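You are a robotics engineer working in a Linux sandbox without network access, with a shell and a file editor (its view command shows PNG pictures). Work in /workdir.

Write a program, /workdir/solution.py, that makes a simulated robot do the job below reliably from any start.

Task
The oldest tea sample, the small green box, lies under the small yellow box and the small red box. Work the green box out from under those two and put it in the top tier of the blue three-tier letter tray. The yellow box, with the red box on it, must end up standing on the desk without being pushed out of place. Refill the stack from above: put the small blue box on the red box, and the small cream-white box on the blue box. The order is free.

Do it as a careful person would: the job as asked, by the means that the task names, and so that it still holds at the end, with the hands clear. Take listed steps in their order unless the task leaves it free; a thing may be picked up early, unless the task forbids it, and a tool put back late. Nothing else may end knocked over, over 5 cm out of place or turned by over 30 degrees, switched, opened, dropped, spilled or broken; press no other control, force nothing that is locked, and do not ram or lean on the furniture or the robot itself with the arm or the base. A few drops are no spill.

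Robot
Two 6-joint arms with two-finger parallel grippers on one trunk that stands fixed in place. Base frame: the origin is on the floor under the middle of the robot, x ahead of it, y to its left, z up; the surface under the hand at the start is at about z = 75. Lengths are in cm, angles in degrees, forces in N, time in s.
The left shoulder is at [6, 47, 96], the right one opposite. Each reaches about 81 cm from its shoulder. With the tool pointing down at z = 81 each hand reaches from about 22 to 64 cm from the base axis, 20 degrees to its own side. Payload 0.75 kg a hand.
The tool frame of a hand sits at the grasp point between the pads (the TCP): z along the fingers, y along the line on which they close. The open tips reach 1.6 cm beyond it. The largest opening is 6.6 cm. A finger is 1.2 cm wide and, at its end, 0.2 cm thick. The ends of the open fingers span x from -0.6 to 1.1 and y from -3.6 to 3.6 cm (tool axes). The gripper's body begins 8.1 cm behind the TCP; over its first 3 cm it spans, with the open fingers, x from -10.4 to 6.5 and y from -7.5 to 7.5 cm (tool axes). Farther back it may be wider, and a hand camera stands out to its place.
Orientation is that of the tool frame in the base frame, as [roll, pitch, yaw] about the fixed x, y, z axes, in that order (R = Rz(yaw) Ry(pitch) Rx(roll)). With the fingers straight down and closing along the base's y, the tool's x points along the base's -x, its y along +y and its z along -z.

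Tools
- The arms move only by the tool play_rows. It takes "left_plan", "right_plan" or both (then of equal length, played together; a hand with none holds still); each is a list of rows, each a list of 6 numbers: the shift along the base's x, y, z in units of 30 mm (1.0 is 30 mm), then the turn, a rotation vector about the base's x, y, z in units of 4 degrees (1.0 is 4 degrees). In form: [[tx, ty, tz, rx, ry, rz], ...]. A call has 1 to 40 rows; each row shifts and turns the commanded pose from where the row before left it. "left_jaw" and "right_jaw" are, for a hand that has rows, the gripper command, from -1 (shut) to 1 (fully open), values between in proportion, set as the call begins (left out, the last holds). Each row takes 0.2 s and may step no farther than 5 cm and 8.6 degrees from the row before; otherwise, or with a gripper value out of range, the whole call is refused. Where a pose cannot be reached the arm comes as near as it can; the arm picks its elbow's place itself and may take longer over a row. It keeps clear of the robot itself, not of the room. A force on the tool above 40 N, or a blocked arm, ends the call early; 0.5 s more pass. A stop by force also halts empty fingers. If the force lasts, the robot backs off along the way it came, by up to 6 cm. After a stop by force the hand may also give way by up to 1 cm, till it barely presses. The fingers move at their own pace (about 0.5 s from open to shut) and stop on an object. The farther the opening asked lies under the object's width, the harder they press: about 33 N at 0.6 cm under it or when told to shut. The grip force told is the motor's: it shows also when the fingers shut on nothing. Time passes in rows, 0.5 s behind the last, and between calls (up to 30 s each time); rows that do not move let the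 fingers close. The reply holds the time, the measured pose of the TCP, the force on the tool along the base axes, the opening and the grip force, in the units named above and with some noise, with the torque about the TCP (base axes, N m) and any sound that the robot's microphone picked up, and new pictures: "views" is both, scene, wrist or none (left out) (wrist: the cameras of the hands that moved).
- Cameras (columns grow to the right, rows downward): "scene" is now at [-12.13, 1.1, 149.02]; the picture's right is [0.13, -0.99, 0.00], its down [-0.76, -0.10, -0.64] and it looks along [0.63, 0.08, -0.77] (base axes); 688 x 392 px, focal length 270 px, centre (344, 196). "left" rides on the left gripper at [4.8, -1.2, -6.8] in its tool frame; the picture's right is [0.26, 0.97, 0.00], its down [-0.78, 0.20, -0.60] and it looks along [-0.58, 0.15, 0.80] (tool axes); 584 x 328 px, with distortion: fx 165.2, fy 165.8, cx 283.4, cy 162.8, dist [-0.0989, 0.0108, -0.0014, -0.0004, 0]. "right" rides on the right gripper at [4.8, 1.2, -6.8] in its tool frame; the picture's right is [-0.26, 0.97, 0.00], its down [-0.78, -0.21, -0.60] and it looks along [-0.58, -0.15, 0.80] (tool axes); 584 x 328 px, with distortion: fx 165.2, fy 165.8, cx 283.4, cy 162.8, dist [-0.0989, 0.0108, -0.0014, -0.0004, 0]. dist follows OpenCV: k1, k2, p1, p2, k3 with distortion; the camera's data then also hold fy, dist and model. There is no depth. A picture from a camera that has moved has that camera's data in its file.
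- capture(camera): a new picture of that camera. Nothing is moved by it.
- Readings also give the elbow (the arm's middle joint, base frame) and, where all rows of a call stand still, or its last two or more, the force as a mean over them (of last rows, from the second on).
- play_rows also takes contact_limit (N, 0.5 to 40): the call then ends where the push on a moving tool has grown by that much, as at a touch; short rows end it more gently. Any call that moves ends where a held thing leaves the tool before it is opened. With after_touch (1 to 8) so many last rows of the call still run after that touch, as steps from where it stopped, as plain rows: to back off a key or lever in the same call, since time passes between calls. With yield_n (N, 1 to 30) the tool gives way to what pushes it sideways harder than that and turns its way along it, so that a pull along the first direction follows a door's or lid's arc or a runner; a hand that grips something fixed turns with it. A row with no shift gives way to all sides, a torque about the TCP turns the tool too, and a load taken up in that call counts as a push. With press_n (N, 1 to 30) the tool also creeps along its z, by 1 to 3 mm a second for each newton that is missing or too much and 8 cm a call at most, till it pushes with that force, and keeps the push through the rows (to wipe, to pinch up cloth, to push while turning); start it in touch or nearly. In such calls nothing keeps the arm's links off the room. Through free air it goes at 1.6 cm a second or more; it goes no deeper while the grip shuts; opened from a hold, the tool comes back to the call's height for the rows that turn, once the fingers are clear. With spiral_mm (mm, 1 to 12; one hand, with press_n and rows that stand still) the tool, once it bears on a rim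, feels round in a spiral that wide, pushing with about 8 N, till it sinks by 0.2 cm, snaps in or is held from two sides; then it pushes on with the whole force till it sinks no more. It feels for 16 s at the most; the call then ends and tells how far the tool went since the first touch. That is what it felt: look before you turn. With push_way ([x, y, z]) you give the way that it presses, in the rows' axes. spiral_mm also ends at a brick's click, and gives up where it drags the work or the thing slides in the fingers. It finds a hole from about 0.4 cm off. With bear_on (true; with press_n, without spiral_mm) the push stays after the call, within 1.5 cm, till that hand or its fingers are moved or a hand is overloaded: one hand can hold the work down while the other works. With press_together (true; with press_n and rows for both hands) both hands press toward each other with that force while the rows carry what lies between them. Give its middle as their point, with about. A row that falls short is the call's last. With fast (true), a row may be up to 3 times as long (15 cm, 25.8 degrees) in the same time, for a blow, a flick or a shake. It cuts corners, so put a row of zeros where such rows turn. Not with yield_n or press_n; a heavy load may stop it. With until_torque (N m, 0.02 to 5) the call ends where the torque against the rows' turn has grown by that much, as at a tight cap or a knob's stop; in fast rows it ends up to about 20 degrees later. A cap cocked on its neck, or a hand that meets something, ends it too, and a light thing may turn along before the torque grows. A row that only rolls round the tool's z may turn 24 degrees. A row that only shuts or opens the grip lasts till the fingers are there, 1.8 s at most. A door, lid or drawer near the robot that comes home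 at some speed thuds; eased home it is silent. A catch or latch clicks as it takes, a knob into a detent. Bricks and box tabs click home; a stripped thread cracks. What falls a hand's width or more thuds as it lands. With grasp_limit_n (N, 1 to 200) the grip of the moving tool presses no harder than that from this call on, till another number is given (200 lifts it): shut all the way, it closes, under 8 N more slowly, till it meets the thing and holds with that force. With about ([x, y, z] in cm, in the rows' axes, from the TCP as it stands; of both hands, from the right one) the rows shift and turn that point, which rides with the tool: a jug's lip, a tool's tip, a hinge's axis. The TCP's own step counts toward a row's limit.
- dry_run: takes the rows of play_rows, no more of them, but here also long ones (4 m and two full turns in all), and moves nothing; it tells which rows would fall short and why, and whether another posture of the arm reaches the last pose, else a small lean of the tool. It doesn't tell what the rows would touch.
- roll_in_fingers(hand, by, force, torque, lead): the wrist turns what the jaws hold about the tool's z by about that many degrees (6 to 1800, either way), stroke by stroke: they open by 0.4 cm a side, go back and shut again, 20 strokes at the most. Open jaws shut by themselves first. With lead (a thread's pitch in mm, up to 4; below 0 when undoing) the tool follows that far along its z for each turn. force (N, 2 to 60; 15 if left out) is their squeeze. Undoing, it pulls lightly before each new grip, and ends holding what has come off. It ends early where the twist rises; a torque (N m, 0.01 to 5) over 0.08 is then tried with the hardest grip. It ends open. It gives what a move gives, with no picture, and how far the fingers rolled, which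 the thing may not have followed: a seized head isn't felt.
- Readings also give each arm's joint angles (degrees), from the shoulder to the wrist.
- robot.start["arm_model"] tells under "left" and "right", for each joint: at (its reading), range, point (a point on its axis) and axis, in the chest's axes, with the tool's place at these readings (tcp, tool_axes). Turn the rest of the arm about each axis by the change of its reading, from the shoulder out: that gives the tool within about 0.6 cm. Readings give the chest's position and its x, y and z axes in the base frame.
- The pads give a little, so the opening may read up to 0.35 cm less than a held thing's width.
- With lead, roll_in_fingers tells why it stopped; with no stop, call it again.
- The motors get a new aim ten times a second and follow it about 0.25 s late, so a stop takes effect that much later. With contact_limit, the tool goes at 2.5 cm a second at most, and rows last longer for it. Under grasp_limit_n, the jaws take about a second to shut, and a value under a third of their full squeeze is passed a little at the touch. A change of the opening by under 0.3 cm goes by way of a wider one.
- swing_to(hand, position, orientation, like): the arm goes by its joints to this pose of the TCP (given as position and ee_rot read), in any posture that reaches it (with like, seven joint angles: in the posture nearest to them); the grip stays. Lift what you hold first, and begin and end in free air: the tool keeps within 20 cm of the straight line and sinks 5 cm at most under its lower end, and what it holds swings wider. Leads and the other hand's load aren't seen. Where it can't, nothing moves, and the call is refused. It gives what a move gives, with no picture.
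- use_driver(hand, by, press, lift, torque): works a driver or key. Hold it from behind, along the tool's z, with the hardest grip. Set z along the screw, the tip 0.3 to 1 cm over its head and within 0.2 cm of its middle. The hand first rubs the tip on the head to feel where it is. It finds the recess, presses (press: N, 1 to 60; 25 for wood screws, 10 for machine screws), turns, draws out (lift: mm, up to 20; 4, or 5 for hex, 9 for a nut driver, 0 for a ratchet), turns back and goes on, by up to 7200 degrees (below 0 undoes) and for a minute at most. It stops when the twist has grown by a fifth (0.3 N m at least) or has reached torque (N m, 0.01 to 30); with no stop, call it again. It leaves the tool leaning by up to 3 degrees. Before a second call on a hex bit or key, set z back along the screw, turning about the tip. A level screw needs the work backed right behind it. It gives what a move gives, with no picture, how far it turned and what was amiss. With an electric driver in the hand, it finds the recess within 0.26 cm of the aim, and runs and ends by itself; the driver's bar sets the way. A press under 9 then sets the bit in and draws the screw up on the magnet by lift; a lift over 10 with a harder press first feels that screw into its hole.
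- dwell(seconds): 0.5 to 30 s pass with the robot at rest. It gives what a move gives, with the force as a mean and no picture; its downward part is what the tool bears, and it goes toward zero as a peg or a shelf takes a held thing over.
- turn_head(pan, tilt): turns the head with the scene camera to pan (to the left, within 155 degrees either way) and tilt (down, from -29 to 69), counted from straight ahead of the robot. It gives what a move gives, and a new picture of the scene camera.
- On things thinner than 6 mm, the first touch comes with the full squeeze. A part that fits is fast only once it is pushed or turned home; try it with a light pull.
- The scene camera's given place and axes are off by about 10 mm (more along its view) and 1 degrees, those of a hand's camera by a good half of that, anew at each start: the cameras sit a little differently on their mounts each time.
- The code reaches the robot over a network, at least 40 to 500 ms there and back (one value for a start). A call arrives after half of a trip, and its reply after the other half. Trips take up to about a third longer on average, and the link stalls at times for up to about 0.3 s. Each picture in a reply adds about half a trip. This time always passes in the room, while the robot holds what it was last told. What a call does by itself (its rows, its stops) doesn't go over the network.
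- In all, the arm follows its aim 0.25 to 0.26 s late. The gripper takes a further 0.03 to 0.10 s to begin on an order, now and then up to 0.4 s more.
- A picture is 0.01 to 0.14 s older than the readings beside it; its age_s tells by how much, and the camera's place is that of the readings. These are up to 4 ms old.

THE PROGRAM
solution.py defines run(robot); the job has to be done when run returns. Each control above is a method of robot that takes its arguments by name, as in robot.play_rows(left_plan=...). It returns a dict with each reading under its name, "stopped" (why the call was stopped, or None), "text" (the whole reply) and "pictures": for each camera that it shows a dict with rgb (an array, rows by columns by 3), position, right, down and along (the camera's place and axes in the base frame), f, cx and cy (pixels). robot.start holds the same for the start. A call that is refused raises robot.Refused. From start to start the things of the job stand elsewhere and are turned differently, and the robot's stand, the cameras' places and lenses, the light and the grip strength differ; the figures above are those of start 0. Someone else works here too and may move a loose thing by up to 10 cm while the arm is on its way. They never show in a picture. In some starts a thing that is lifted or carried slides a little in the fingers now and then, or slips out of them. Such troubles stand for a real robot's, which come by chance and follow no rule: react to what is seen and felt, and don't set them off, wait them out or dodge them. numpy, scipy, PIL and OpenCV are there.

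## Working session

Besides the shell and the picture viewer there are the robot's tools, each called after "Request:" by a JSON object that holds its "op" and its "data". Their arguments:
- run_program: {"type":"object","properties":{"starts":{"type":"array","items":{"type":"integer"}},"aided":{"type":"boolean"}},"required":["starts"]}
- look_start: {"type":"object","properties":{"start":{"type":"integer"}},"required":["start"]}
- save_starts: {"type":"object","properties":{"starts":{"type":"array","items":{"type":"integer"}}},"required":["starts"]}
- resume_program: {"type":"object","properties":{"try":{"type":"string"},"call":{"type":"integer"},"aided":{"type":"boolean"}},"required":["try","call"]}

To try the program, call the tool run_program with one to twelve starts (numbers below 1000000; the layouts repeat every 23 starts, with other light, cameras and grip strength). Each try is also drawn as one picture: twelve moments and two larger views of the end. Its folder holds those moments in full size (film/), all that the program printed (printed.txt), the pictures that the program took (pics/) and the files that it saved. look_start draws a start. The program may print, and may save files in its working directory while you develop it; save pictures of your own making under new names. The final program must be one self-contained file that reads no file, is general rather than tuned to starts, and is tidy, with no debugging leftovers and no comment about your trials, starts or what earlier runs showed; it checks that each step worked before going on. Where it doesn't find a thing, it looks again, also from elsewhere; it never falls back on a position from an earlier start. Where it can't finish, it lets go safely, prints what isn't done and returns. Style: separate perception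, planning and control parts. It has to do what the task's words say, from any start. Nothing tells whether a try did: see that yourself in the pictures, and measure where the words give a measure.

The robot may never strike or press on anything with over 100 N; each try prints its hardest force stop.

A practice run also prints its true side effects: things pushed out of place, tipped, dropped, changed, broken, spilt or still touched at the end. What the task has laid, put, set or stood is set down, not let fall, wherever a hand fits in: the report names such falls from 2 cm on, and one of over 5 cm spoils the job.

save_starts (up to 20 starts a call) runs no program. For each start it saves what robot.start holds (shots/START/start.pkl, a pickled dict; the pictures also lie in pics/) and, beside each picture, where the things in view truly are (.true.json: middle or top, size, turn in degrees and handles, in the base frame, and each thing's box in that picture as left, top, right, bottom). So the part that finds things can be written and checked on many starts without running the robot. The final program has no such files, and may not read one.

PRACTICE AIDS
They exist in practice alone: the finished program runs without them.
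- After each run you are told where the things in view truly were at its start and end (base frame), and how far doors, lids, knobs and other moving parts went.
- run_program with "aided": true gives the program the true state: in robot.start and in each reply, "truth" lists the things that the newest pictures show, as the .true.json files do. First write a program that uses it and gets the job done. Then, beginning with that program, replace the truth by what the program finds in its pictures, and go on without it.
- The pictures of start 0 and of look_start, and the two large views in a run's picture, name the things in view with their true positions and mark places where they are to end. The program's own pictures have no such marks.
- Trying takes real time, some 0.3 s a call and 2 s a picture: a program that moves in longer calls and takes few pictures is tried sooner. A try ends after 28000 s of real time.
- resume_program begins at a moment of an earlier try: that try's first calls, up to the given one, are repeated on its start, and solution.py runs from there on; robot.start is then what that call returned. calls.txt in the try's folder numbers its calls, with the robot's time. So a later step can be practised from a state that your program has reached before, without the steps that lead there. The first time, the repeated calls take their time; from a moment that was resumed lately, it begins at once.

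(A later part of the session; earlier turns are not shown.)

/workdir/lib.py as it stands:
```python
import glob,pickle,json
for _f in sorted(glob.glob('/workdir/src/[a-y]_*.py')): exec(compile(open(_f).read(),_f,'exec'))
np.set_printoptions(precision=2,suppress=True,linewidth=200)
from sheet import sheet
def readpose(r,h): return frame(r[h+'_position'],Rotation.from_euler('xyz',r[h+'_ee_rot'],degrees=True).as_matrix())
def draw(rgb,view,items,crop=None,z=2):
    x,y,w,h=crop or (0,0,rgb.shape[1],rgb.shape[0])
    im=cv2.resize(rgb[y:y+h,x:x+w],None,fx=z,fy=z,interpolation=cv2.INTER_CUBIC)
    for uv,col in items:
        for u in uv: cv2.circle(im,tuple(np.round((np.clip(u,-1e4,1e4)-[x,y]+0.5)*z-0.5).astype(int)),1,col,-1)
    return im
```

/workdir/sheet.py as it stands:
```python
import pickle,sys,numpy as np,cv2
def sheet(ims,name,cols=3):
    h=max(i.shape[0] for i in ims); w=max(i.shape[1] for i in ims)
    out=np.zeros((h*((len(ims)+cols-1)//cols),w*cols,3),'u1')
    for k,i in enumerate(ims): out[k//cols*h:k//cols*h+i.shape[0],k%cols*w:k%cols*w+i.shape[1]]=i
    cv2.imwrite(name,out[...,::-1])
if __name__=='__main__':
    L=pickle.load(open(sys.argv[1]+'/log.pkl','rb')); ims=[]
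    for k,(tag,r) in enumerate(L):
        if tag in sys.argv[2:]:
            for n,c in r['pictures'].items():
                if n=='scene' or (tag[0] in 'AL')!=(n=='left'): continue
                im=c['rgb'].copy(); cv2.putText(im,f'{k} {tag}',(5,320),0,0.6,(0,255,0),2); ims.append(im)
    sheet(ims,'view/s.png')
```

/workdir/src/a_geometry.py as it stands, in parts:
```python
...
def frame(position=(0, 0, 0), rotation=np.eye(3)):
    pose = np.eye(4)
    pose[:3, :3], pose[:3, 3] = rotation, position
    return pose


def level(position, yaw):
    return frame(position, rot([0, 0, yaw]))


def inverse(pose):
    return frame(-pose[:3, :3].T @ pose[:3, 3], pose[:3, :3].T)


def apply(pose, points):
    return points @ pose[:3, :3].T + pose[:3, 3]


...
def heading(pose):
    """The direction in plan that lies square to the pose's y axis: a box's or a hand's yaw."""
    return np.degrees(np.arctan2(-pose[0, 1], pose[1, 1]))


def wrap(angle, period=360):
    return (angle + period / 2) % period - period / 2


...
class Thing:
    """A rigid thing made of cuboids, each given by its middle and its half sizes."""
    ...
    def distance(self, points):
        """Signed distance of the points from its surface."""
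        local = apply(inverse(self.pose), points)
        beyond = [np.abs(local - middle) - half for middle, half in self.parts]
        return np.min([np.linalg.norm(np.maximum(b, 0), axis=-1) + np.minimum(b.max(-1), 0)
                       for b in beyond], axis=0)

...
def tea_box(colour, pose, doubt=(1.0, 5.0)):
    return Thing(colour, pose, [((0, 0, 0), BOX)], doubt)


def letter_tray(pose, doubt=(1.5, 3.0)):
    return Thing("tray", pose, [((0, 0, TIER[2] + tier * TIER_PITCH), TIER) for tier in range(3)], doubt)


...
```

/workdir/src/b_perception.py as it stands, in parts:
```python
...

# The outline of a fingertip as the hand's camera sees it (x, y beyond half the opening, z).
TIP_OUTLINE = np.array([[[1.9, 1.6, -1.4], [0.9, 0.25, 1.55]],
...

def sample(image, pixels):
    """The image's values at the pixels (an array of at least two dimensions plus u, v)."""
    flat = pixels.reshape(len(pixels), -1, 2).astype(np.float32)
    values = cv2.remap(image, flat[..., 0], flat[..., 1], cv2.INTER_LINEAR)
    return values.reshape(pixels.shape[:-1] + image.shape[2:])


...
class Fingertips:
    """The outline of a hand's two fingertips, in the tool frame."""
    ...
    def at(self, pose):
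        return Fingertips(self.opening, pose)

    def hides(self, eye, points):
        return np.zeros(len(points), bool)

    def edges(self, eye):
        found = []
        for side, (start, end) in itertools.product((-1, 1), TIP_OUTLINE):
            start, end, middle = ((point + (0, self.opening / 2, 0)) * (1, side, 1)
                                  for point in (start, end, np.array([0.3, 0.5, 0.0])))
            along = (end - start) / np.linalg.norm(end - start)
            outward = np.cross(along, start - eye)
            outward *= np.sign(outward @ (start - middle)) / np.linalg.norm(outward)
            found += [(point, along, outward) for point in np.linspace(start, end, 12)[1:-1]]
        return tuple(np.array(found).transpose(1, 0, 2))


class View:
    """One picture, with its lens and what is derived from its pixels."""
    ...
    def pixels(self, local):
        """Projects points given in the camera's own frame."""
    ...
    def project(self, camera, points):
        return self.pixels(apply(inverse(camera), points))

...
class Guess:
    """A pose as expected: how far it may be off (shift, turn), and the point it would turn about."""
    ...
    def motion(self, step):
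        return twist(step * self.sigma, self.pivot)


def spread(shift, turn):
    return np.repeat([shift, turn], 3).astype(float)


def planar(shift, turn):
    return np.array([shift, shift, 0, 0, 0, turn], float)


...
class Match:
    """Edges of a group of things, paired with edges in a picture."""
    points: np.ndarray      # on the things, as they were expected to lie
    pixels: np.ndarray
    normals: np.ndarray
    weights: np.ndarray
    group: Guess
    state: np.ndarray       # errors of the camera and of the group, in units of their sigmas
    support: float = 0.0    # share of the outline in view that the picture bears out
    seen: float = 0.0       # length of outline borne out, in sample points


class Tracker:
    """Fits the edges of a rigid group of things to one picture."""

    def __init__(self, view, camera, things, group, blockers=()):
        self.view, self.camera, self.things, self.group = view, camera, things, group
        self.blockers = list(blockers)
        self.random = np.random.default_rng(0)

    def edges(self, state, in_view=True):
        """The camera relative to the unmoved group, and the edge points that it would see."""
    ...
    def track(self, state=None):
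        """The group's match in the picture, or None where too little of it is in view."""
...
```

View /workdir/view/s.png

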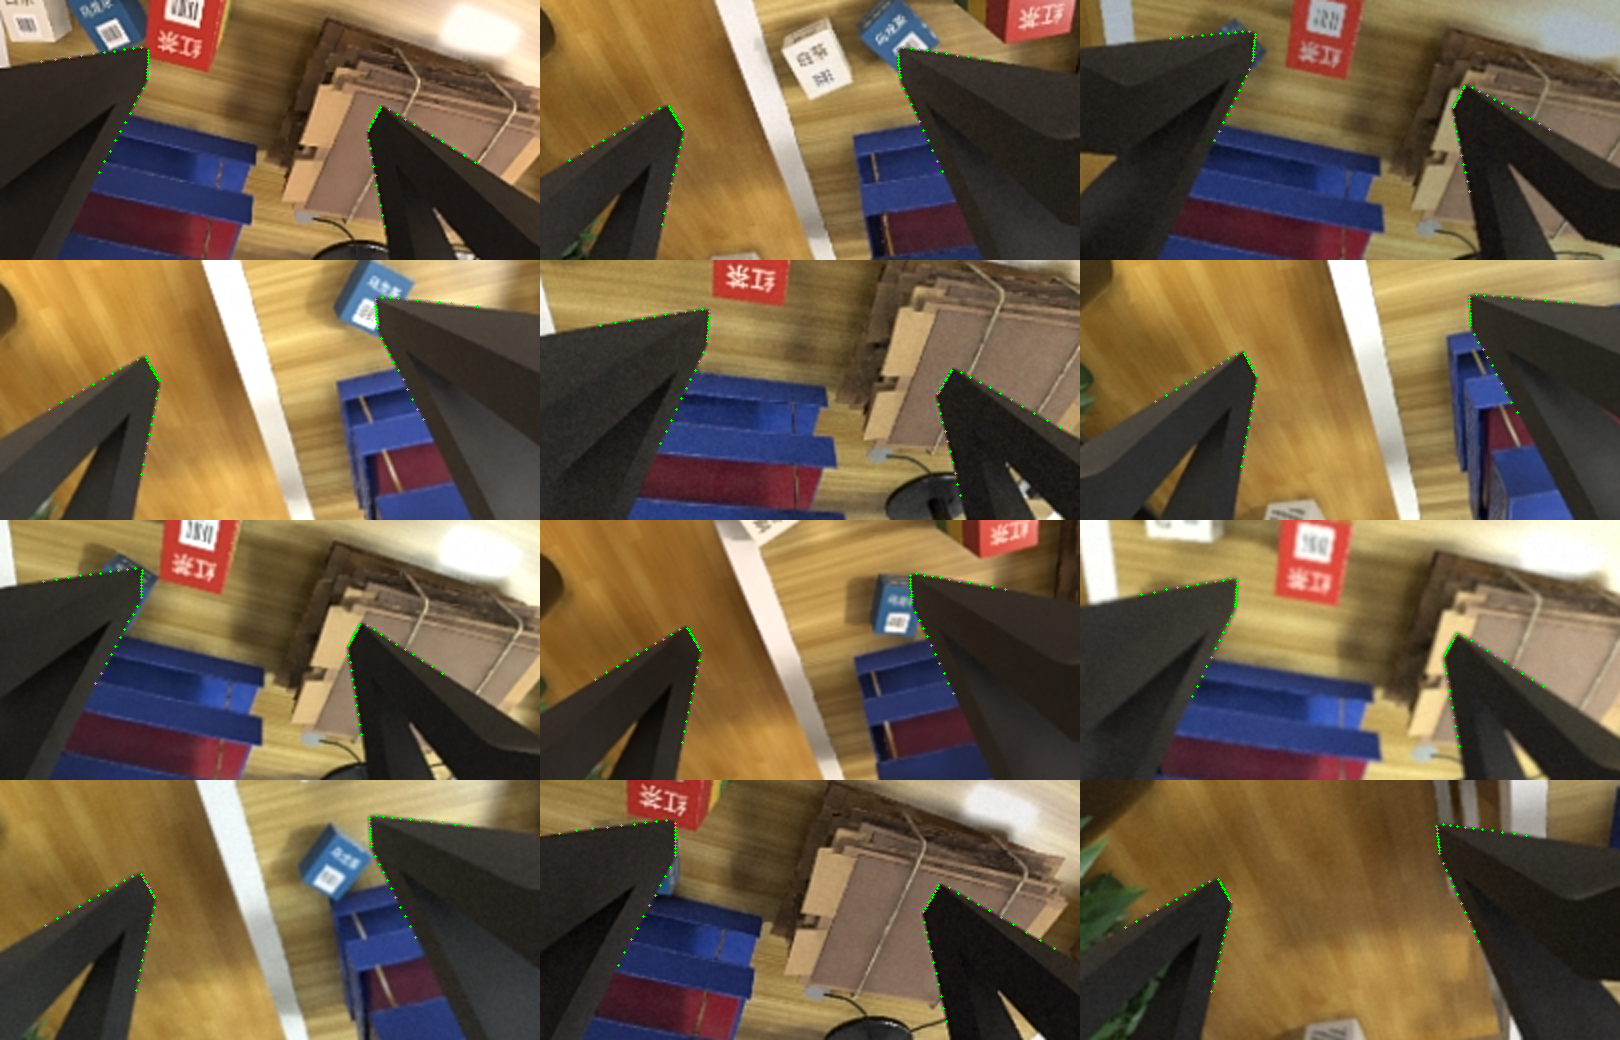

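```bash
cd /workdir && python3 - <<'E'
import re
p='src/b_perception.py'; s=open(p).read()
a=s.index('# The outline of a fingertip'); b=s.index('def sample(')
s=s[:a]+'''# Corners of a fingertip's outline as the hand's camera sees it: x, y beyond half the opening, z.
TIP_OUTLINE = np.array([[1.54, 1.29, -1.5], [0.9, 0.0, 1.6], [-0.12, 0.0, 1.6], [-1.1, 0.21, -1.5]])
# The part of the desk that is searched for things: from, to.
SEARCHED = np.array([[19.0, -40.0], [75.0, 35.0]])


'''+s[b:]
s=s.replace("in itertools.product((-1, 1), TIP_OUTLINE):","in itertools.product((-1, 1), itertools.pairwise(TIP_OUTLINE)):")
s+='''

def calibrate(view, mount, opening):
    """The camera's true place on its hand, from where the fingertips show; None if they don't."""
    camera = Guess(mount, spread(0.45, 0.55), mount[:3, 3])
    tracker = Tracker(view, camera, [Fingertips(opening)], Guess(np.eye(4), np.zeros(6), np.zeros(3)))
    best = max(filter(None, (tracker.track() for _ in range(4))), key=lambda match: match.seen, default=None)
    return camera.motion(best.state[:6]) @ mount if best and best.support > 0.8 else None


def likely_places(view, camera, colour, height, size, count):
    """Places at that height where the picture shows a patch of the colour about that large."""
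    grid = np.stack(np.meshgrid(*(np.arange(*span, 0.5) for span in SEARCHED.T), [height]), -1)[:, :, 0]
    local = apply(inverse(camera), grid)
    fit = sample(view.colours[colour], view.pixels(local)) * (local[..., 2] > 1)
    score = cv2.GaussianBlur(fit, (0, 0), size / 2) - 0.7 * cv2.GaussianBlur(fit, (0, 0), size * 1.5)
    peaks = (score == cv2.dilate(score, np.ones((9, 9)))) & (score > 0.08)
    return grid[peaks][np.argsort(-score[peaks])[:count]]
'''
open(p,'w').write(s)
E
cat > t_find.py <<'E'
from lib import *
import time,sys
def truth(i):
    d=json.load(open(f'shots/{i}/pics/000_scene.true.json'))['things']
    return d
ims=[]
for i in range(23):
    s=pickle.load(open(f'shots/{i}/start.pkl','rb')); v=View(s['pictures']['scene']); T=truth(i)
    tb=[np.r_[t['centre'],wrap(t['yaw']+90,180)] for t in T if t['name'].startswith('tea')]
    out=[]
    for h in HANDS:
        w=View(s['pictures'][h]); m=calibrate(w,inverse(readpose(s,h))@w.stated,6.6); out.append(m is not None)
    for colour,z,size in(('red',87,6),('blue',78,6),('white',78,6),('tray',97,24)):
        P=likely_places(v,v.stated,colour,z,size,4)
        if colour!='tray':
            d=[min(np.linalg.norm(p-t[:3]) for t in tb) for p in P]
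            out.append((colour,np.round(d,1).tolist()))
        else: out.append(P[:,:2].tolist())
    print(i,*out)
E
time python3 t_find.py
```

```text
0 True True ('red', [29.7, 3.4, 3.8, 25.2]) ('blue', [3.0]) ('white', [28.6, 15.9, 13.9, 2.8]) [[74.5, 3.0], [40.0, 2.0]]
1 True True ('red', [32.3, 23.7, 26.0, 3.2]) ('blue', [1.3]) ('white', [1.6, 14.3, 15.3, 16.5]) [[74.5, -1.0], [40.5, 0.5]]
2 True True ('red', [33.5, 32.3, 31.1, 3.6]) ('blue', [1.7]) ('white', [21.0, 29.3, 8.9, 39.6]) [[74.5, -8.0], [40.5, -3.5]]
3 True True ('red', [20.9, 23.0, 4.0, 28.8]) ('blue', [1.8]) ('white', [2.7, 16.5, 18.1, 34.0]) [[74.5, 3.5], [41.5, 1.5]]
4 True True ('red', [27.7, 1.2, 20.1, 5.1]) ('blue', [3.6]) ('white', [2.3, 12.3, 13.5, 17.3]) [[74.5, -1.0], [38.5, 0.5]]
5 True True ('red', [3.8, 18.9, 19.8, 18.8]) ('blue', [2.4]) ('white', [3.1, 13.0, 24.5, 25.0]) [[74.5, -5.0], [41.0, -3.5]]
6 True True ('red', [25.4, 29.3, 28.0, 2.1]) ('blue', [2.0]) ('white', [25.7, 13.5, 18.5, 2.3]) [[74.5, 0.5], [39.0, 1.0]]
7 True True ('red', [23.8, 3.6, 22.0, 20.6]) ('blue', [1.8]) ('white', [2.3, 15.1, 22.0, 19.6]) [[74.5, 0.5], [40.0, 1.5]]
8 True True ('red', [25.2, 1.0, 6.1, 24.3]) ('blue', [4.6]) ('white', [2.2, 15.2, 13.3, 24.5]) [[74.5, -2.5], [37.0, 1.0]]
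9 True True ('red', [30.4, 21.5, 26.1, 2.9]) ('blue', [3.6]) ('white', [1.6, 13.7, 17.2, 33.2]) [[74.5, -6.5], [39.5, -2.0]]
10 True True ('red', [22.3, 28.5, 2.3, 4.2]) ('blue', [3.2]) ('white', [1.2, 18.3, 23.6, 17.0]) [[74.5, -5.5], [39.5, 1.5]]
11 True True ('red', [29.7, 24.2, 17.8, 3.1]) ('blue', [1.3]) ('white', [1.2, 24.3, 12.3, 21.2]) [[74.5, -2.0], [40.0, -0.5]]
12 True True ('red', [1.9, 25.4, 17.8, 20.2]) ('blue', [5.0]) ('white', [35.8, 2.8, 15.4, 16.2]) [[74.5, -2.5], [37.0, -2.5]]
13 True True ('red', [29.7, 3.1, 3.2, 27.9]) ('blue', [2.8]) ('white', [24.8, 13.1, 17.7, 5.6]) [[74.5, -1.0], [40.5, -0.5]]
14 True True ('red', [29.8, 22.6, 27.8, 2.2]) ('blue', [2.5]) ('white', [0.9, 14.8, 34.7, 22.5]) [[74.5, 0.0], [39.0, 0.5]]
15 True True ('red', [29.3, 2.6, 20.8, 3.6]) ('blue', [2.3]) ('white', [2.3, 15.8, 17.4, 25.3]) [[74.5, -0.5], [39.5, 1.5]]
16 True False ('red', [21.2, 1.0, 25.2, 26.2]) ('blue', [4.0]) ('white', [3.1, 23.3, 15.8, 13.0]) [[74.5, -3.5], [38.0, -1.0]]
17 True True ('red', [16.3, 25.0, 1.2, 26.8]) ('blue', [2.6]) ('white', [2.5, 10.7, 16.7, 13.6]) [[74.5, 1.5], [37.0, 2.5]]
18 True True ('red', [27.8, 3.4, 3.8, 20.3]) ('blue', [2.1]) ('white', [15.4, 2.5, 23.0, 16.9]) [[74.5, 3.0], [40.0, 2.0]]
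19 True True ('red', [30.6, 24.0, 5.1, 24.9]) ('blue', [1.4]) ('white', [3.6, 18.9, 21.7, 27.2]) [[74.5, -1.5], [42.0, 0.0]]
20 True True ('red', [16.0, 2.5, 16.6, 20.3]) ('blue', [2.9]) ('white', [1.7, 20.0, 27.0, 26.5]) [[74.5, 0.5], [38.0, 1.0]]
21 False True ('red', [25.6, 29.5, 3.2, 30.1]) ('blue', [1.4]) ('white', [1.3, 16.9, 16.7, 37.3]) [[74.5, -5.0], [41.0, -4.5]]
22 True True ('red', [25.5, 31.7, 31.1, 3.1]) ('blue', [3.0]) ('white', [0.8, 15.9, 13.2, 27.0]) [[74.5, -6.0], [40.0, 1.5]]
real	0m16.920s
user	0m16.952s
sys	0m0.123s
```

```bash
cd /workdir && python3 - <<'E'
p='src/b_perception.py'; s=open(p).read()
a=s.index('def likely_places')
s=s[:a]+'''def likely_places(view, camera, things, count):
    """Where on the desk the picture shows patches of the things' colours, of about their size."""
    grid = np.stack(np.meshgrid(*(np.arange(*span, 0.5) for span in SEARCHED.T), [0.0]), -1)[:, :, 0]
    towards = camera[:3, 3] - np.r_[SEARCHED.mean(0), DESK]
    score = 1.0
    for thing in things:
        eye = thing.place + towards
        points = thing.edges(eye)[0]
        points = points[~np.any([other.hides(eye, points) for other in things], axis=0)]
        local = apply(inverse(camera), grid + points.mean(0) - things[0].place * (1, 1, 0))
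        fit = sample(view.colours[thing.colour], view.pixels(local)) * (local[..., 2] > 1)
        size = 2 * thing.parts[0][1][:2].min()
        score = score * np.maximum(cv2.GaussianBlur(fit, (0, 0), size / 2)
                                   - 0.7 * cv2.GaussianBlur(fit, (0, 0), size * 1.5), 0)
    peaks = (score == cv2.dilate(score, np.ones((7, 7)))) & (score > 0.04 ** len(things))
    return grid[peaks][np.argsort(-score[peaks])[:count]]


def locate(view, camera, things, blockers=(), count=5):
    """Searches the whole desk for a group of things; returns the best match, or None."""
    origin = things[0].place * (1, 1, 0)
    size = things[0].parts[0][1][:2].min()
    matches = []
    for place, yaw in itertools.product(likely_places(view, camera.pose, things, count), (0, 45, 90, 135)):
        move = level(place, yaw) @ inverse(level(origin, heading(things[0].pose)))
        group = Guess(move, planar(1 + size / 4, 15), place)
        moved = [thing.at(move @ thing.pose) for thing in things]
        matches.append(Tracker(view, camera, moved, group, blockers).track())
    return max(filter(None, matches), key=lambda match: match.merit, default=None)
'''
s=s.replace('''    seen: float = 0.0       # length of outline borne out, in sample points
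''','''    seen: float = 0.0       # length of outline borne out, in sample points

    @property
    def merit(self):
        return self.support ** 2 * self.seen

    @property
    def motion(self):
        """What takes the group from where it was believed to where it is seen."""
        return self.group.motion(self.state[6:]) @ self.group.pose
''')
open(p,'w').write(s)
E
cat > t_find.py <<'E'
from lib import *
import time,sys
def truth(i):
    d=json.load(open(f'shots/{i}/pics/000_scene.true.json'))['things']
    return d
ims=[]
for i in range(23):
    s=pickle.load(open(f'shots/{i}/start.pkl','rb')); v=View(s['pictures']['scene']); T=truth(i)
    tb=[np.r_[t['centre'],wrap(t['yaw']+90,180)] for t in T if t['name'].startswith('tea')]+[np.r_[t['top'][:2],75,0] for t in T if 'tier' in t['name']]
    out=[]; cam=Guess(v.stated,spread(.3,.3),v.stated[:3,3]); items=[]; t0=time.time(); bl=[PLATE]
    for G in ([tea_box(c,frame((0,0,77.25+4.5*k))) for k,c in enumerate(('green','yellow','red'))],[letter_tray(frame((0,0,75)))],[tea_box('blue',frame((0,0,77.25)))],[tea_box('white',frame((0,0,77.25)))]):
        m=locate(v,cam,G,bl)
        if m is None: out.append('None'); continue
        P=m.motion@G[0].pose; t=min(tb,key=lambda t:np.linalg.norm(t[:3]-P[:3,3])); bl+=[g.at(m.motion@g.pose) for g in G]
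        out.append('%s %5.1f %5.1f %4.0f s%.2f n%3.0f|'%(G[0].colour[0],*(P[:2,3]-t[:2]),wrap(heading(P)-t[3],180),m.support,m.seen))
        items.append((v.project(inverse(m.group.motion(m.state[6:]))@cam.motion(m.state[:6])@cam.pose,m.points),(0,255,0)))
    print(i,*out,round(time.time()-t0,1))
    c=v.project(v.stated,np.array([42,-3,85.])).astype(int)
    ims.append(draw(s['pictures']['scene']['rgb'],v,items,(c[0]-80,max(0,c[1]-100),160,180),2))
sheet(ims[:15],'view/s.png',5)
E
time python3 t_find.py
```

```text
0 g  -0.6   1.4   -1 s0.72 n 71| t  -0.1   1.2   -0 s0.70 n128| b  -0.3   1.6    0 s0.67 n 29| w  -0.7   1.5    0 s1.00 n 43| 3.6
1 g  -0.3   0.1    0 s0.75 n 74| t  -0.3   0.1    1 s0.71 n136| b   2.7  -0.3    2 s0.45 n 19| w  -0.0  -0.2    1 s0.87 n 31| 3.3
2 g   1.0  -0.2    0 s0.73 n 68| t   1.8  -0.7    0 s0.68 n121| b   0.8  -0.2    0 s0.90 n 36| w   0.9  -0.1    0 s0.95 n 36| 3.6
3 g   0.8   1.2   -0 s0.74 n 77| t   0.8   1.0   -0 s0.66 n131| b   1.2   1.5    1 s0.49 n 22| w   1.0   1.4    1 s0.82 n 38| 3.4
4 g  -1.7   0.4    0 s0.71 n 72| t  -0.3   0.5    0 s0.70 n136| b  -1.7   0.4   -0 s0.76 n 34| w  -1.3   0.4   -1 s0.96 n 43| 3.6
5 g   0.6  -1.1    0 s0.75 n 78| t   0.7  -0.9    0 s0.79 n156| b   0.9  -1.4   -0 s0.82 n 33| w   1.1  -1.6    0 s0.88 n 29| 3.5
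6 g  -1.2   0.6   -0 s0.72 n 73| t  -0.1  -0.2   -0 s0.72 n139| b  -0.7   0.7   -1 s0.85 n 38| w  -1.4   0.8   -1 s0.97 n 39| 3.6
7 g   0.8  -0.2    2 s0.85 n 71| t   2.4   0.4    2 s0.62 n112| b   0.7  -0.2    1 s0.83 n 28| w   1.4  -0.4    2 s0.68 n 27| 4.1
8 g  -2.8  -0.1    1 s0.69 n 68| t  -0.2   0.2    0 s0.56 n 99| b  -2.7   0.5    2 s0.76 n 33| w  -2.4   0.3    0 s0.91 n 25| 3.6
9 g   0.1   0.7   -1 s0.90 n 71| t   1.3   0.3   -0 s0.73 n127| b   0.1   1.1   -1 s0.79 n 33| w   0.1   1.0    0 s0.87 n 25| 3.6
10 g  -0.7  -0.9    0 s0.72 n 71| t   0.8  -1.3    1 s0.63 n118| b  -0.6  -1.1   -0 s0.83 n 36| w  -0.5  -1.0    1 s1.00 n 32| 3.7
11 g   0.4  -0.8   -1 s0.72 n 73| t   0.8  -1.3   -1 s0.54 n104| b   2.8  -1.5    8 s0.59 n 23| w   0.4  -0.9   -0 s0.88 n 38| 3.2
12 g  -2.2   1.2    2 s0.66 n 64| t   0.5   1.7    0 s0.65 n112| b  -2.9   2.0   -1 s0.79 n 31| w  -2.2   1.9    0 s1.00 n 27| 3.4
13 g   0.3  -0.4   -1 s0.70 n 74| t   1.0  -0.7   -1 s0.75 n147| b   0.6  -1.0   -1 s0.93 n 43| w   0.1  -0.6    1 s0.86 n 30| 3.8
14 g  -1.1  -0.6    0 s0.71 n 69| t  -0.3  -0.3    0 s0.73 n135| b   0.1  -0.9   -0 s0.67 n 27| w  -0.6  -0.8    0 s0.95 n 28| 3.8
15 g   0.3   0.1   -0 s0.73 n 74| t   1.9  -0.3   -1 s0.69 n133| b  -0.0   0.2   -0 s0.79 n 34| w   0.2   0.6    0 s0.89 n 40| 3.8
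16 g  -1.0  -0.4   -0 s0.75 n 78| t   0.9  -0.7   -1 s0.59 n116| b  -1.6  -0.3    0 s0.69 n 32| w  -1.4  -0.2   -1 s1.00 n 45| 3.7
17 g  -2.4   0.6    1 s0.73 n 73| t   0.4   0.4    0 s0.76 n144| b  -2.9   0.9    0 s0.77 n 35| w  -2.2   0.6    1 s0.95 n 42| 3.6
18 g   0.3   1.7    1 s0.71 n 73| t   0.9   1.5    0 s0.80 n159| b   0.2   1.7    1 s0.72 n 31| w   0.3   1.7    0 s0.89 n 33| 3.7
19 g   1.9  -0.1    0 s0.75 n 68| t   1.5   0.3    1 s0.71 n127| b   2.5  -0.2   -2 s0.72 n 27| w   5.6  -3.3  -13 s0.79 n 30| 3.8
20 g  -0.1  -1.2    0 s0.81 n 74| t   2.2  -1.4    0 s0.48 n 94| b  -0.9  -1.5   -4 s0.64 n 24| w   0.0  -1.0   -3 s0.96 n 27| 3.8
21 g   1.1  -0.8    0 s0.78 n 77| t   1.8  -1.1    0 s0.76 n143| b   1.1  -1.2   -0 s0.67 n 30| w   1.0  -1.0   -1 s0.87 n 39| 3.6
22 g  -0.2  -0.4    1 s0.77 n 70| t  -0.0  -0.5    0 s0.60 n102| b   0.4  -1.3   -0 s0.69 n 28| w  -0.0  -0.6   -1 s0.98 n 42| 3.6
real	1m24.732s
user	1m24.732s
sys	0m0.148s
```

View /workdir/view/s.png

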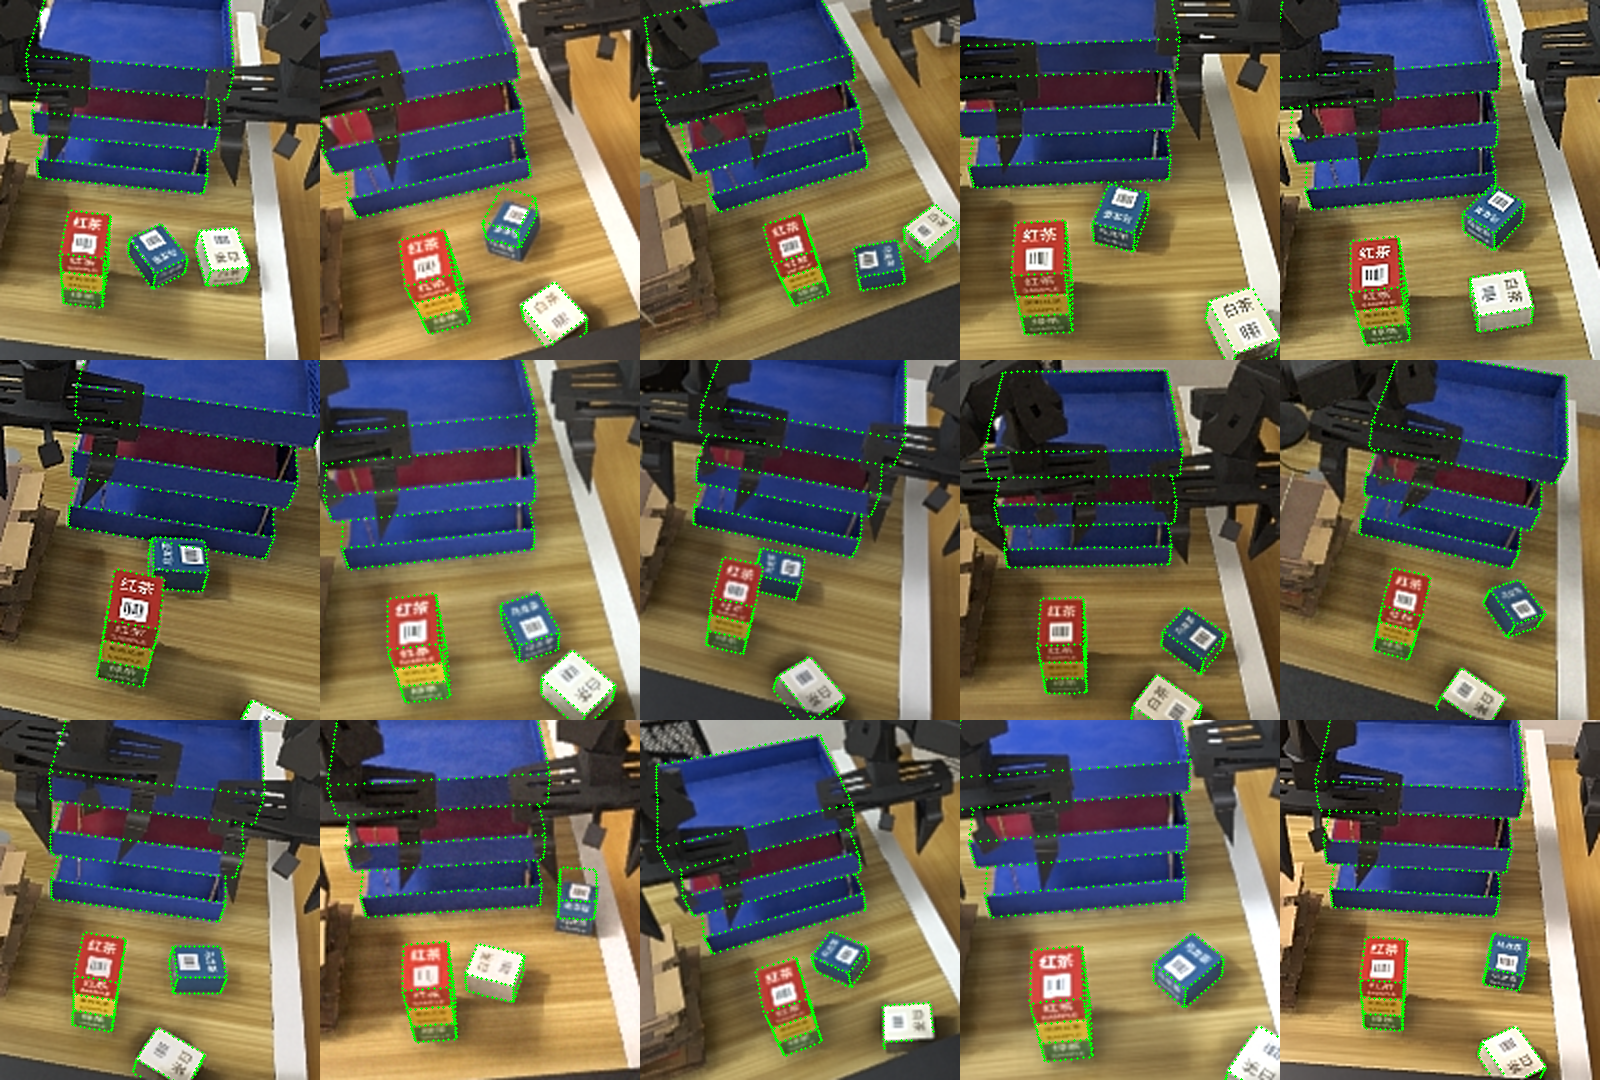

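```bash
cd /workdir && cat > t_map.py <<'E'
from lib import *
ims=[]
for i,col,P in((1,'blue',(45,-9,77)),(11,'blue',(46,-18,77)),(3,'blue',(48,-5,77)),(20,'blue',(45,-5,77)),(19,'white',(24,-15,77))):
    s=pickle.load(open(f'shots/{i}/start.pkl','rb')); v=View(s['pictures']['scene'])
    T=json.load(open(f'shots/{i}/pics/000_scene.true.json'))['things']
    P=min([np.array(t['centre']) for t in T if t['name'].startswith('tea')],key=lambda c:np.linalg.norm(c-P))
    c=v.project(v.stated,P).astype(int); sl=np.s_[c[1]-30:c[1]+30,c[0]-30:c[0]+30]
    hsv=cv2.cvtColor(v.image/255,cv2.COLOR_RGB2HSV)[sl]
    up=lambda a: cv2.resize(a,None,fx=5,fy=5,interpolation=cv2.INTER_NEAREST)
    ims+=[up(s['pictures']['scene']['rgb'][sl]),up(np.dstack([v.colours[col][sl],v.colours['tray'][sl],v.colours['dark'][sl]])*255).astype('u1')]
    if col=='blue': print(i,hsv[20:46:2,30].round(2).tolist())
sheet(ims,'view/s.png',4)
E
python3 t_map.py
```

```text
1 [[21.6200008392334, 0.05000000074505806, 0.8600000143051147], [26.030000686645508, 0.09000000357627869, 0.800000011920929], [21.200000762939453, 0.029999999329447746, 0.9200000166893005], [212.16000366210938, 0.25999999046325684, 0.6299999952316284], [209.77000427246094, 0.47999998927116394, 0.5400000214576721], [208.4499969482422, 0.2199999988079071, 0.75], [207.92999267578125, 0.25, 0.699999988079071], [208.66000366210938, 0.49000000953674316, 0.5799999833106995], [208.69000244140625, 0.5199999809265137, 0.550000011920929], [209.3300018310547, 0.2199999988079071, 0.5400000214576721], [208.08999633789062, 0.10999999940395355, 0.5199999809265137], [211.91000366210938, 0.09000000357627869, 0.5199999809265137], [35.369998931884766, 0.20999999344348907, 0.4399999976158142]]
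11 [[218.02999877929688, 0.25, 0.5], [220.3000030517578, 0.1599999964237213, 0.5899999737739563], [212.9199981689453, 0.27000001072883606, 0.5600000023841858], [212.10000610351562, 0.36000001430511475, 0.5099999904632568], [209.5, 0.1599999964237213, 0.800000011920929], [209.6300048828125, 0.28999999165534973, 0.6399999856948853], [209.77000427246094, 0.5, 0.5199999809265137], [211.27999877929688, 0.36000001430511475, 0.4300000071525574], [206.99000549316406, 0.03999999910593033, 0.5], [347.4599914550781, 0.009999999776482582, 0.4099999964237213], [28.239999771118164, 0.029999999329447746, 0.46000000834465027], [34.9900016784668, 0.3499999940395355, 0.47999998927116394], [38.150001525878906, 0.49000000953674316, 0.7599999904632568]]
3 [[119.79000091552734, 0.009999999776482582, 0.6899999976158142], [208.88999938964844, 0.07000000029802322, 0.8700000047683716], [209.75999450683594, 0.6200000047683716, 0.5], [208.47000122070312, 0.6000000238418579, 0.5199999809265137], [206.6199951171875, 0.4000000059604645, 0.6499999761581421], [208.0, 0.5699999928474426, 0.5199999809265137], [208.67999267578125, 0.6399999856948853, 0.5199999809265137], [208.80999755859375, 0.5299999713897705, 0.5], [207.47999572753906, 0.3799999952316284, 0.33000001311302185], [204.74000549316406, 0.3100000023841858, 0.3100000023841858], [206.88999938964844, 0.30000001192092896, 0.30000001192092896], [201.42999267578125, 0.20000000298023224, 0.25], [42.790000915527344, 0.3799999952316284, 0.3799999952316284]]
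20 [[224.27999877929688, 0.7200000286102295, 0.18000000715255737], [214.88999938964844, 0.30000001192092896, 0.4099999964237213], [357.8699951171875, 0.019999999552965164, 0.8700000047683716], [13.390000343322754, 0.019999999552965164, 0.7699999809265137], [213.9600067138672, 0.03999999910593033, 0.8500000238418579], [210.64999389648438, 0.3400000035762787, 0.5199999809265137], [210.10000610351562, 0.6499999761581421, 0.44999998807907104], [209.52000427246094, 0.6299999952316284, 0.4699999988079071], [210.38999938964844, 0.6100000143051147, 0.44999998807907104], [230.6199951171875, 0.33000001311302185, 0.4000000059604645], [358.6400146484375, 0.6100000143051147, 0.5899999737739563], [4.260000228881836, 0.7699999809265137, 0.699999988079071], [4.329999923706055, 0.7699999809265137, 0.6899999976158142]]
```

View /workdir/view/s.png

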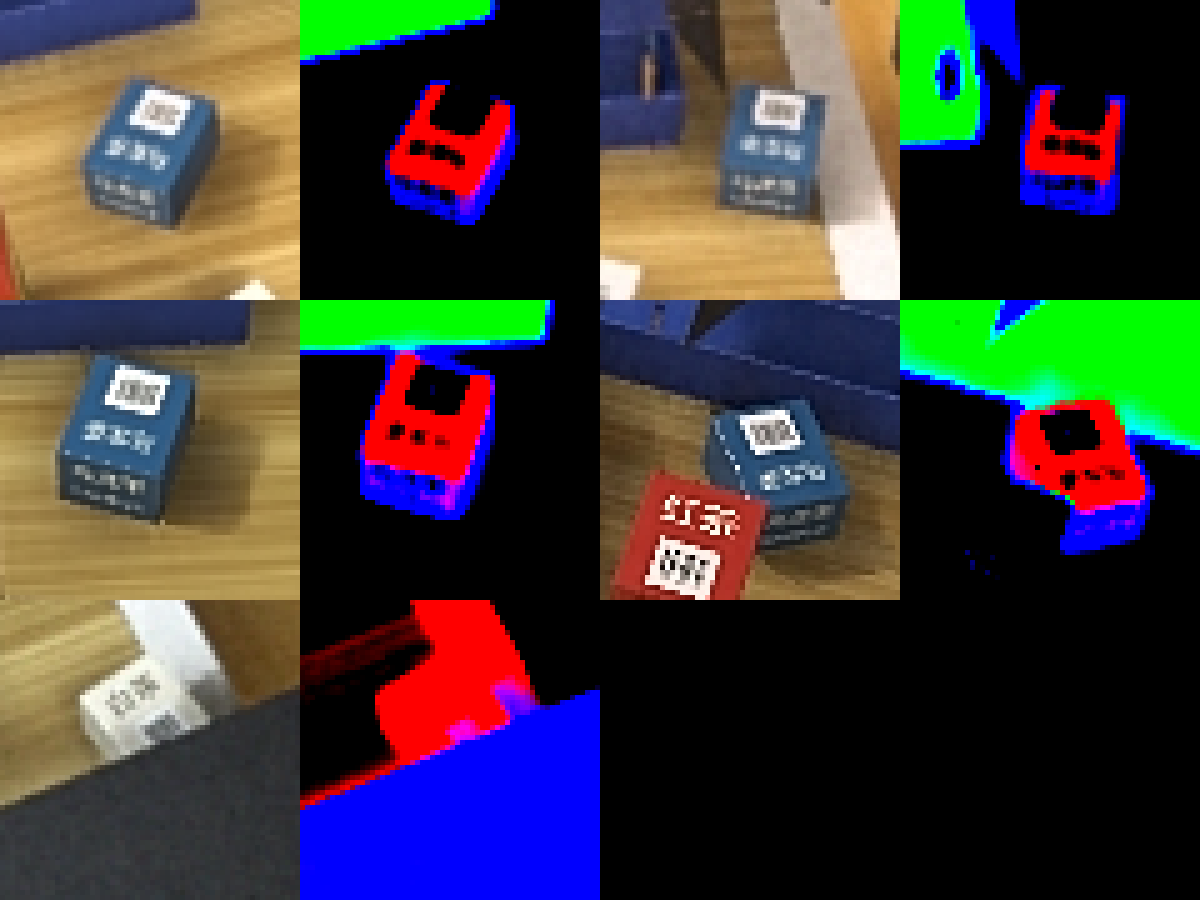

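```bash
cd /workdir && cat > src/c_planning.py <<'E'


# ======================================================================================
# Planning
# ======================================================================================

SHOULDER = {"left": np.array([6.0, 47.0, 96.0]), "right": np.array([6.0, -47.0, 96.0])}
UPPER_ARM, FOREARM, HAND_LENGTH = 30.6, 30.0, 20.0
LONGEST_REACH = 59.3    # from shoulder to wrist
DESKTOP = Thing("desk", frame((50, 0, DESK - 5)), [((0, 0, 0), (100, 100, 5))])


def tool(position, azimuth, tilt):
    """A hand's pose: fingers down, then swung forward by tilt towards the azimuth."""
    return frame(position, rot([0, 0, azimuth]) @ rot([0, 180 - tilt, 0]))


def shell(half, spacing=1.3):
    """Points on the surface of a cuboid."""
    axes = [np.linspace(-h, h, int(np.ceil(2 * h / spacing)) + 1) for h in half]
    points = np.stack(np.meshgrid(*axes), -1).reshape(-1, 3)
    return points[np.isclose(np.abs(points), half).any(1)]


def hand_points(opening=OPEN):
    """Points on a hand's surface: fingers, rail, motor, both camera housings and wrist."""
    depths = np.linspace(FINGER[0, 0], TIP, 13)
    x0, x1, y0, y1 = (np.interp(depths, FINGER[:, 0], column) for column in FINGER.T[1:])
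    fingers = [np.c_[x, side * (opening / 2 + y), depths]
               for side in (-1, 1) for x in (x0, (x0 + x1) / 2, x1) for y in (y0, y1)]
    housings = [apply(frame(middle, rot([0, lean, 0])), shell(half, 1.6)) for middle, half, lean in (
        ((0.25, 0, -8.7), (1.95, 7.5, 1.2), 0), ((-0.65, 0, -11.45), (2.85, 2.5, 1.55), 0),
        ((5.1, 0, -8.0), (0.8, 2.2, 0.8), -36), ((-8.3, 0, -11.3), (2.1, 2.2, 1.3), 25))]
    wrist = [(3 * np.cos(a), 3 * np.sin(a), z) for a in np.arange(0, 6.2, 0.63) for z in range(-22, -13, 2)]
    return np.vstack(fingers + housings + [wrist])


def clearance(poses, points, obstacles):
    """For each pose, the least distance between the points that ride on it and the obstacles."""
    poses = np.asarray(poses)
    placed = points @ np.swapaxes(poses[..., :3, :3], -1, -2) + poses[..., None, :3, 3]
    return np.min([thing.distance(placed).min(-1) for thing in obstacles], axis=0)


def posture(side, poses):
    """For each pose: the arm's reach to spare (cm; negative also past a joint's stop) and the
    bend of its wrist (degrees; a nearly straight wrist is ill controlled)."""
    poses = np.asarray(poses)
    wrist = poses[:, :3, 3] - HAND_LENGTH * poses[:, :3, 2] - SHOULDER[side]
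    span = np.linalg.norm(wrist, axis=1)
    inner = np.clip((span ** 2 + FOREARM ** 2 - UPPER_ARM ** 2) / (2 * span * FOREARM), -1, 1)
    forearm = Rotation.from_euler("ZY", np.c_[np.arctan2(wrist[:, 1], wrist[:, 0]),
                                              np.arccos(wrist[:, 2] / span) + np.arccos(inner)])
    turn = forearm.inv().as_matrix() @ poses[:, :3, :3]
    bend = np.degrees(np.arccos(np.clip(turn[:, 2, 2], -1, 1)))
    roll = np.degrees(np.arctan2(turn[:, 1, 2], turn[:, 0, 2]))
    spin = np.degrees(np.arctan2(turn[:, 2, 1], -turn[:, 2, 0]))
    spare = [LONGEST_REACH - span, span - 22, (118 - bend) / 5, (150 - abs(roll)) / 5, (165 - abs(spin)) / 5]
    return np.min(spare, axis=0), bend
E
cat > t_path.py <<'E'
from lib import *
from scipy.optimize import minimize
H=hand_points(); print(len(H))
for sy in (5.8,):
  for s,lift,back,tA in((2,1.3,1.5,10),(2.5,1.3,1.5,10),(1.5,1.3,1.5,10),(2,1.3,1.0,10),(0,0,1.5,10)):
    A=tool((32+back+s+.28,sy,81.9+1.58+lift),0,-tA); tree=cKDTree(apply(A,hand_points(6)))
    pair=Thing('',frame((32+s,sy,84+lift)),[((0,0,0),(3.75,3,4.5))]); green=tea_box('',frame((32,sy,77.25)))
    def cl(x,z,t):
        B=tool((x,sy,z),0,t); P=apply(B,H)
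        return np.array([PLATE.distance(P).min(),pair.distance(P).min(),tree.query(P)[0].min(),green.distance(P).min()])
    print('shift',s,lift,back,posture('left',[A]))
    for t in (44,47,50,53): print('  final',t,cl(29.5,79,t),cl(29.0,79,t),posture('right',[tool((29.5,sy,79),0,t)]))
    for z in (80,81,82,83,85,87,89):
        best=max(((cl(x,z,t)[:3].min(),x,t) for x in np.arange(20,30,.5) for t in range(30,62,2)))
        print('  z',z,np.array(best),cl(best[1],z,best[2]))
E
time python3 t_path.py
```

```text
446
shift 2 1.3 1.5 (array([5.68]), array([77.46]))
  final 44 [1.85 0.81 1.51 0.3 ] [1.35 1.14 2.   0.3 ] (array([5.57]), array([61.74]))
  final 47 [1.78 0.83 2.26 0.3 ] [1.28 1.19 2.73 0.3 ] (array([5.65]), array([62.57]))
  final 50 [1.74 0.87 2.91 0.3 ] [1.24 1.24 3.34 0.3 ] (array([5.71]), array([63.59]))
  final 53 [1.73 0.91 3.55 0.3 ] [1.23 1.29 4.   0.3 ] (array([5.74]), array([64.78]))
  z 80 [ 0.98 28.5  40.  ] [0.98 1.14 1.28 0.3 ]
  z 81 [ 1.15 26.5  32.  ] [1.15 2.75 1.28 0.73]
  z 82 [ 2.02 25.5  30.  ] [2.02 3.62 2.05 2.1 ]
  z 83 [ 3.02 25.   30.  ] [3.02 4.11 3.02 3.14]
  z 85 [ 4.39 24.5  30.  ] [4.39 4.61 4.83 5.05]
  z 87 [ 5.49 23.5  30.  ] [5.49 5.61 7.05 7.28]
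  z 89 [ 6.33 22.5  34.  ] [6.33 6.53 8.77 9.5 ]
shift 2.5 1.3 1.5 (array([5.37]), array([78.1]))
  final 44 [1.85 1.14 2.   0.3 ] [1.35 1.57 2.49 0.3 ] (array([5.57]), array([61.74]))
  final 47 [1.78 1.19 2.73 0.3 ] [1.28 1.62 3.16 0.3 ] (array([5.65]), array([62.57]))
  final 50 [1.74 1.24 3.34 0.3 ] [1.24 1.68 3.79 0.3 ] (array([5.71]), array([63.59]))
  final 53 [1.73 1.29 4.   0.3 ] [1.23 1.68 4.46 0.3 ] (array([5.74]), array([64.78]))
  z 80 [ 1.18 29.   48.  ] [1.26 1.18 3.03 0.3 ]
  z 81 [ 1.34 26.5  30.  ] [1.42 3.27 1.34 0.74]
  z 82 [ 2.05 26.   30.  ] [2.08 3.62 2.05 1.74]
  z 83 [ 3.02 25.   30.  ] [3.02 4.61 3.42 3.14]
  z 85 [ 4.61 25.   30.  ] [4.71 4.61 4.83 4.81]
  z 87 [ 5.61 24.   30.  ] [5.79 5.61 7.05 7.03]
  z 89 [ 6.61 23.   30.  ] [6.66 6.61 8.53 9.26]
shift 1.5 1.3 1.5 (array([5.99]), array([76.84]))
  final 44 [1.85 0.59 1.03 0.3 ] [1.35 0.81 1.51 0.3 ] (array([5.57]), array([61.74]))
  final 47 [1.78 0.64 1.77 0.3 ] [1.28 0.83 2.26 0.3 ] (array([5.65]), array([62.57]))
  final 50 [1.74 0.68 2.51 0.3 ] [1.24 0.87 2.91 0.3 ] (array([5.71]), array([63.59]))
  final 53 [1.73 0.68 3.11 0.3 ] [1.23 0.91 3.55 0.3 ] (array([5.74]), array([64.78]))
  z 80 [ 0.75 28.5  48.  ] [0.76 0.75 2.54 0.3 ]
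  z 81 [ 1.02 25.5  30.  ] [1.02 3.27 1.34 1.66]
  z 82 [ 2.02 25.   30.  ] [2.02 3.62 2.05 2.5 ]
  z 83 [ 2.96 24.5  30.  ] [2.96 4.11 3.02 3.5 ]
  z 85 [ 4.11 24.5  30.  ] [4.39 4.11 4.55 5.05]
  z 87 [ 5.17 23.   30.  ] [5.17 5.61 7.05 7.54]
  z 89 [ 6.11 22.5  30.  ] [6.3  6.11 8.04 9.51]
shift 2 1.3 1.0 (array([5.99]), array([76.84]))
  final 44 [1.85 0.81 1.03 0.3 ] [1.35 1.14 1.51 0.3 ] (array([5.57]), array([61.74]))
  final 47 [1.78 0.83 1.77 0.3 ] [1.28 1.19 2.26 0.3 ] (array([5.65]), array([62.57]))
  final 50 [1.74 0.87 2.51 0.3 ] [1.24 1.24 2.91 0.3 ] (array([5.71]), array([63.59]))
  final 53 [1.73 0.91 3.11 0.3 ] [1.23 1.29 3.55 0.3 ] (array([5.74]), array([64.78]))
  z 80 [ 0.91 28.5  42.  ] [0.91 1.15 1.23 0.3 ]
  z 81 [ 1.02 25.5  30.  ] [1.02 3.75 1.34 1.66]
  z 82 [ 2.02 25.   30.  ] [2.02 4.11 2.05 2.5 ]
  z 83 [ 2.96 24.5  30.  ] [2.96 4.61 3.02 3.5 ]
  z 85 [ 4.39 24.5  30.  ] [4.39 4.61 4.55 5.05]
  z 87 [ 5.49 23.5  30.  ] [5.49 5.61 6.79 7.28]
  z 89 [ 6.33 22.5  34.  ] [6.33 6.53 8.29 9.5 ]
shift 0 0 1.5 (array([7.09]), array([73.3]))
  final 44 [1.85 0.39 0.81 0.3 ] [1.35 0.39 0.52 0.3 ] (array([5.57]), array([61.74]))
  final 47 [1.78 0.39 0.36 0.3 ] [1.28 0.39 0.35 0.3 ] (array([5.65]), array([62.57]))
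  final 50 [1.74 0.39 0.53 0.3 ] [1.24 0.39 0.99 0.3 ] (array([5.71]), array([63.59]))
  final 53 [1.73 0.39 1.19 0.3 ] [1.23 0.39 1.68 0.3 ] (array([5.74]), array([64.78]))
  z 80 [ 0.49 26.   30.  ] [0.49 1.32 0.7  1.14]
  z 81 [ 1.02 25.5  30.  ] [1.02 1.63 1.22 1.66]
  z 82 [ 2.02 25.   30.  ] [2.02 2.12 2.24 2.5 ]
  z 83 [ 2.62 24.   30.  ] [2.62 3.12 3.48 3.88]
  z 85 [ 3.62 23.5  30.  ] [3.84 3.62 5.52 5.63]
  z 87 [ 4.61 22.5  30.  ] [4.84 4.61 6.67 7.82]
  z 89 [ 5.58 21.5  30.  ] [ 5.58  5.61  7.4  10.03]
real	0m4.556s
user	0m4.712s
sys	0m0.032s
```

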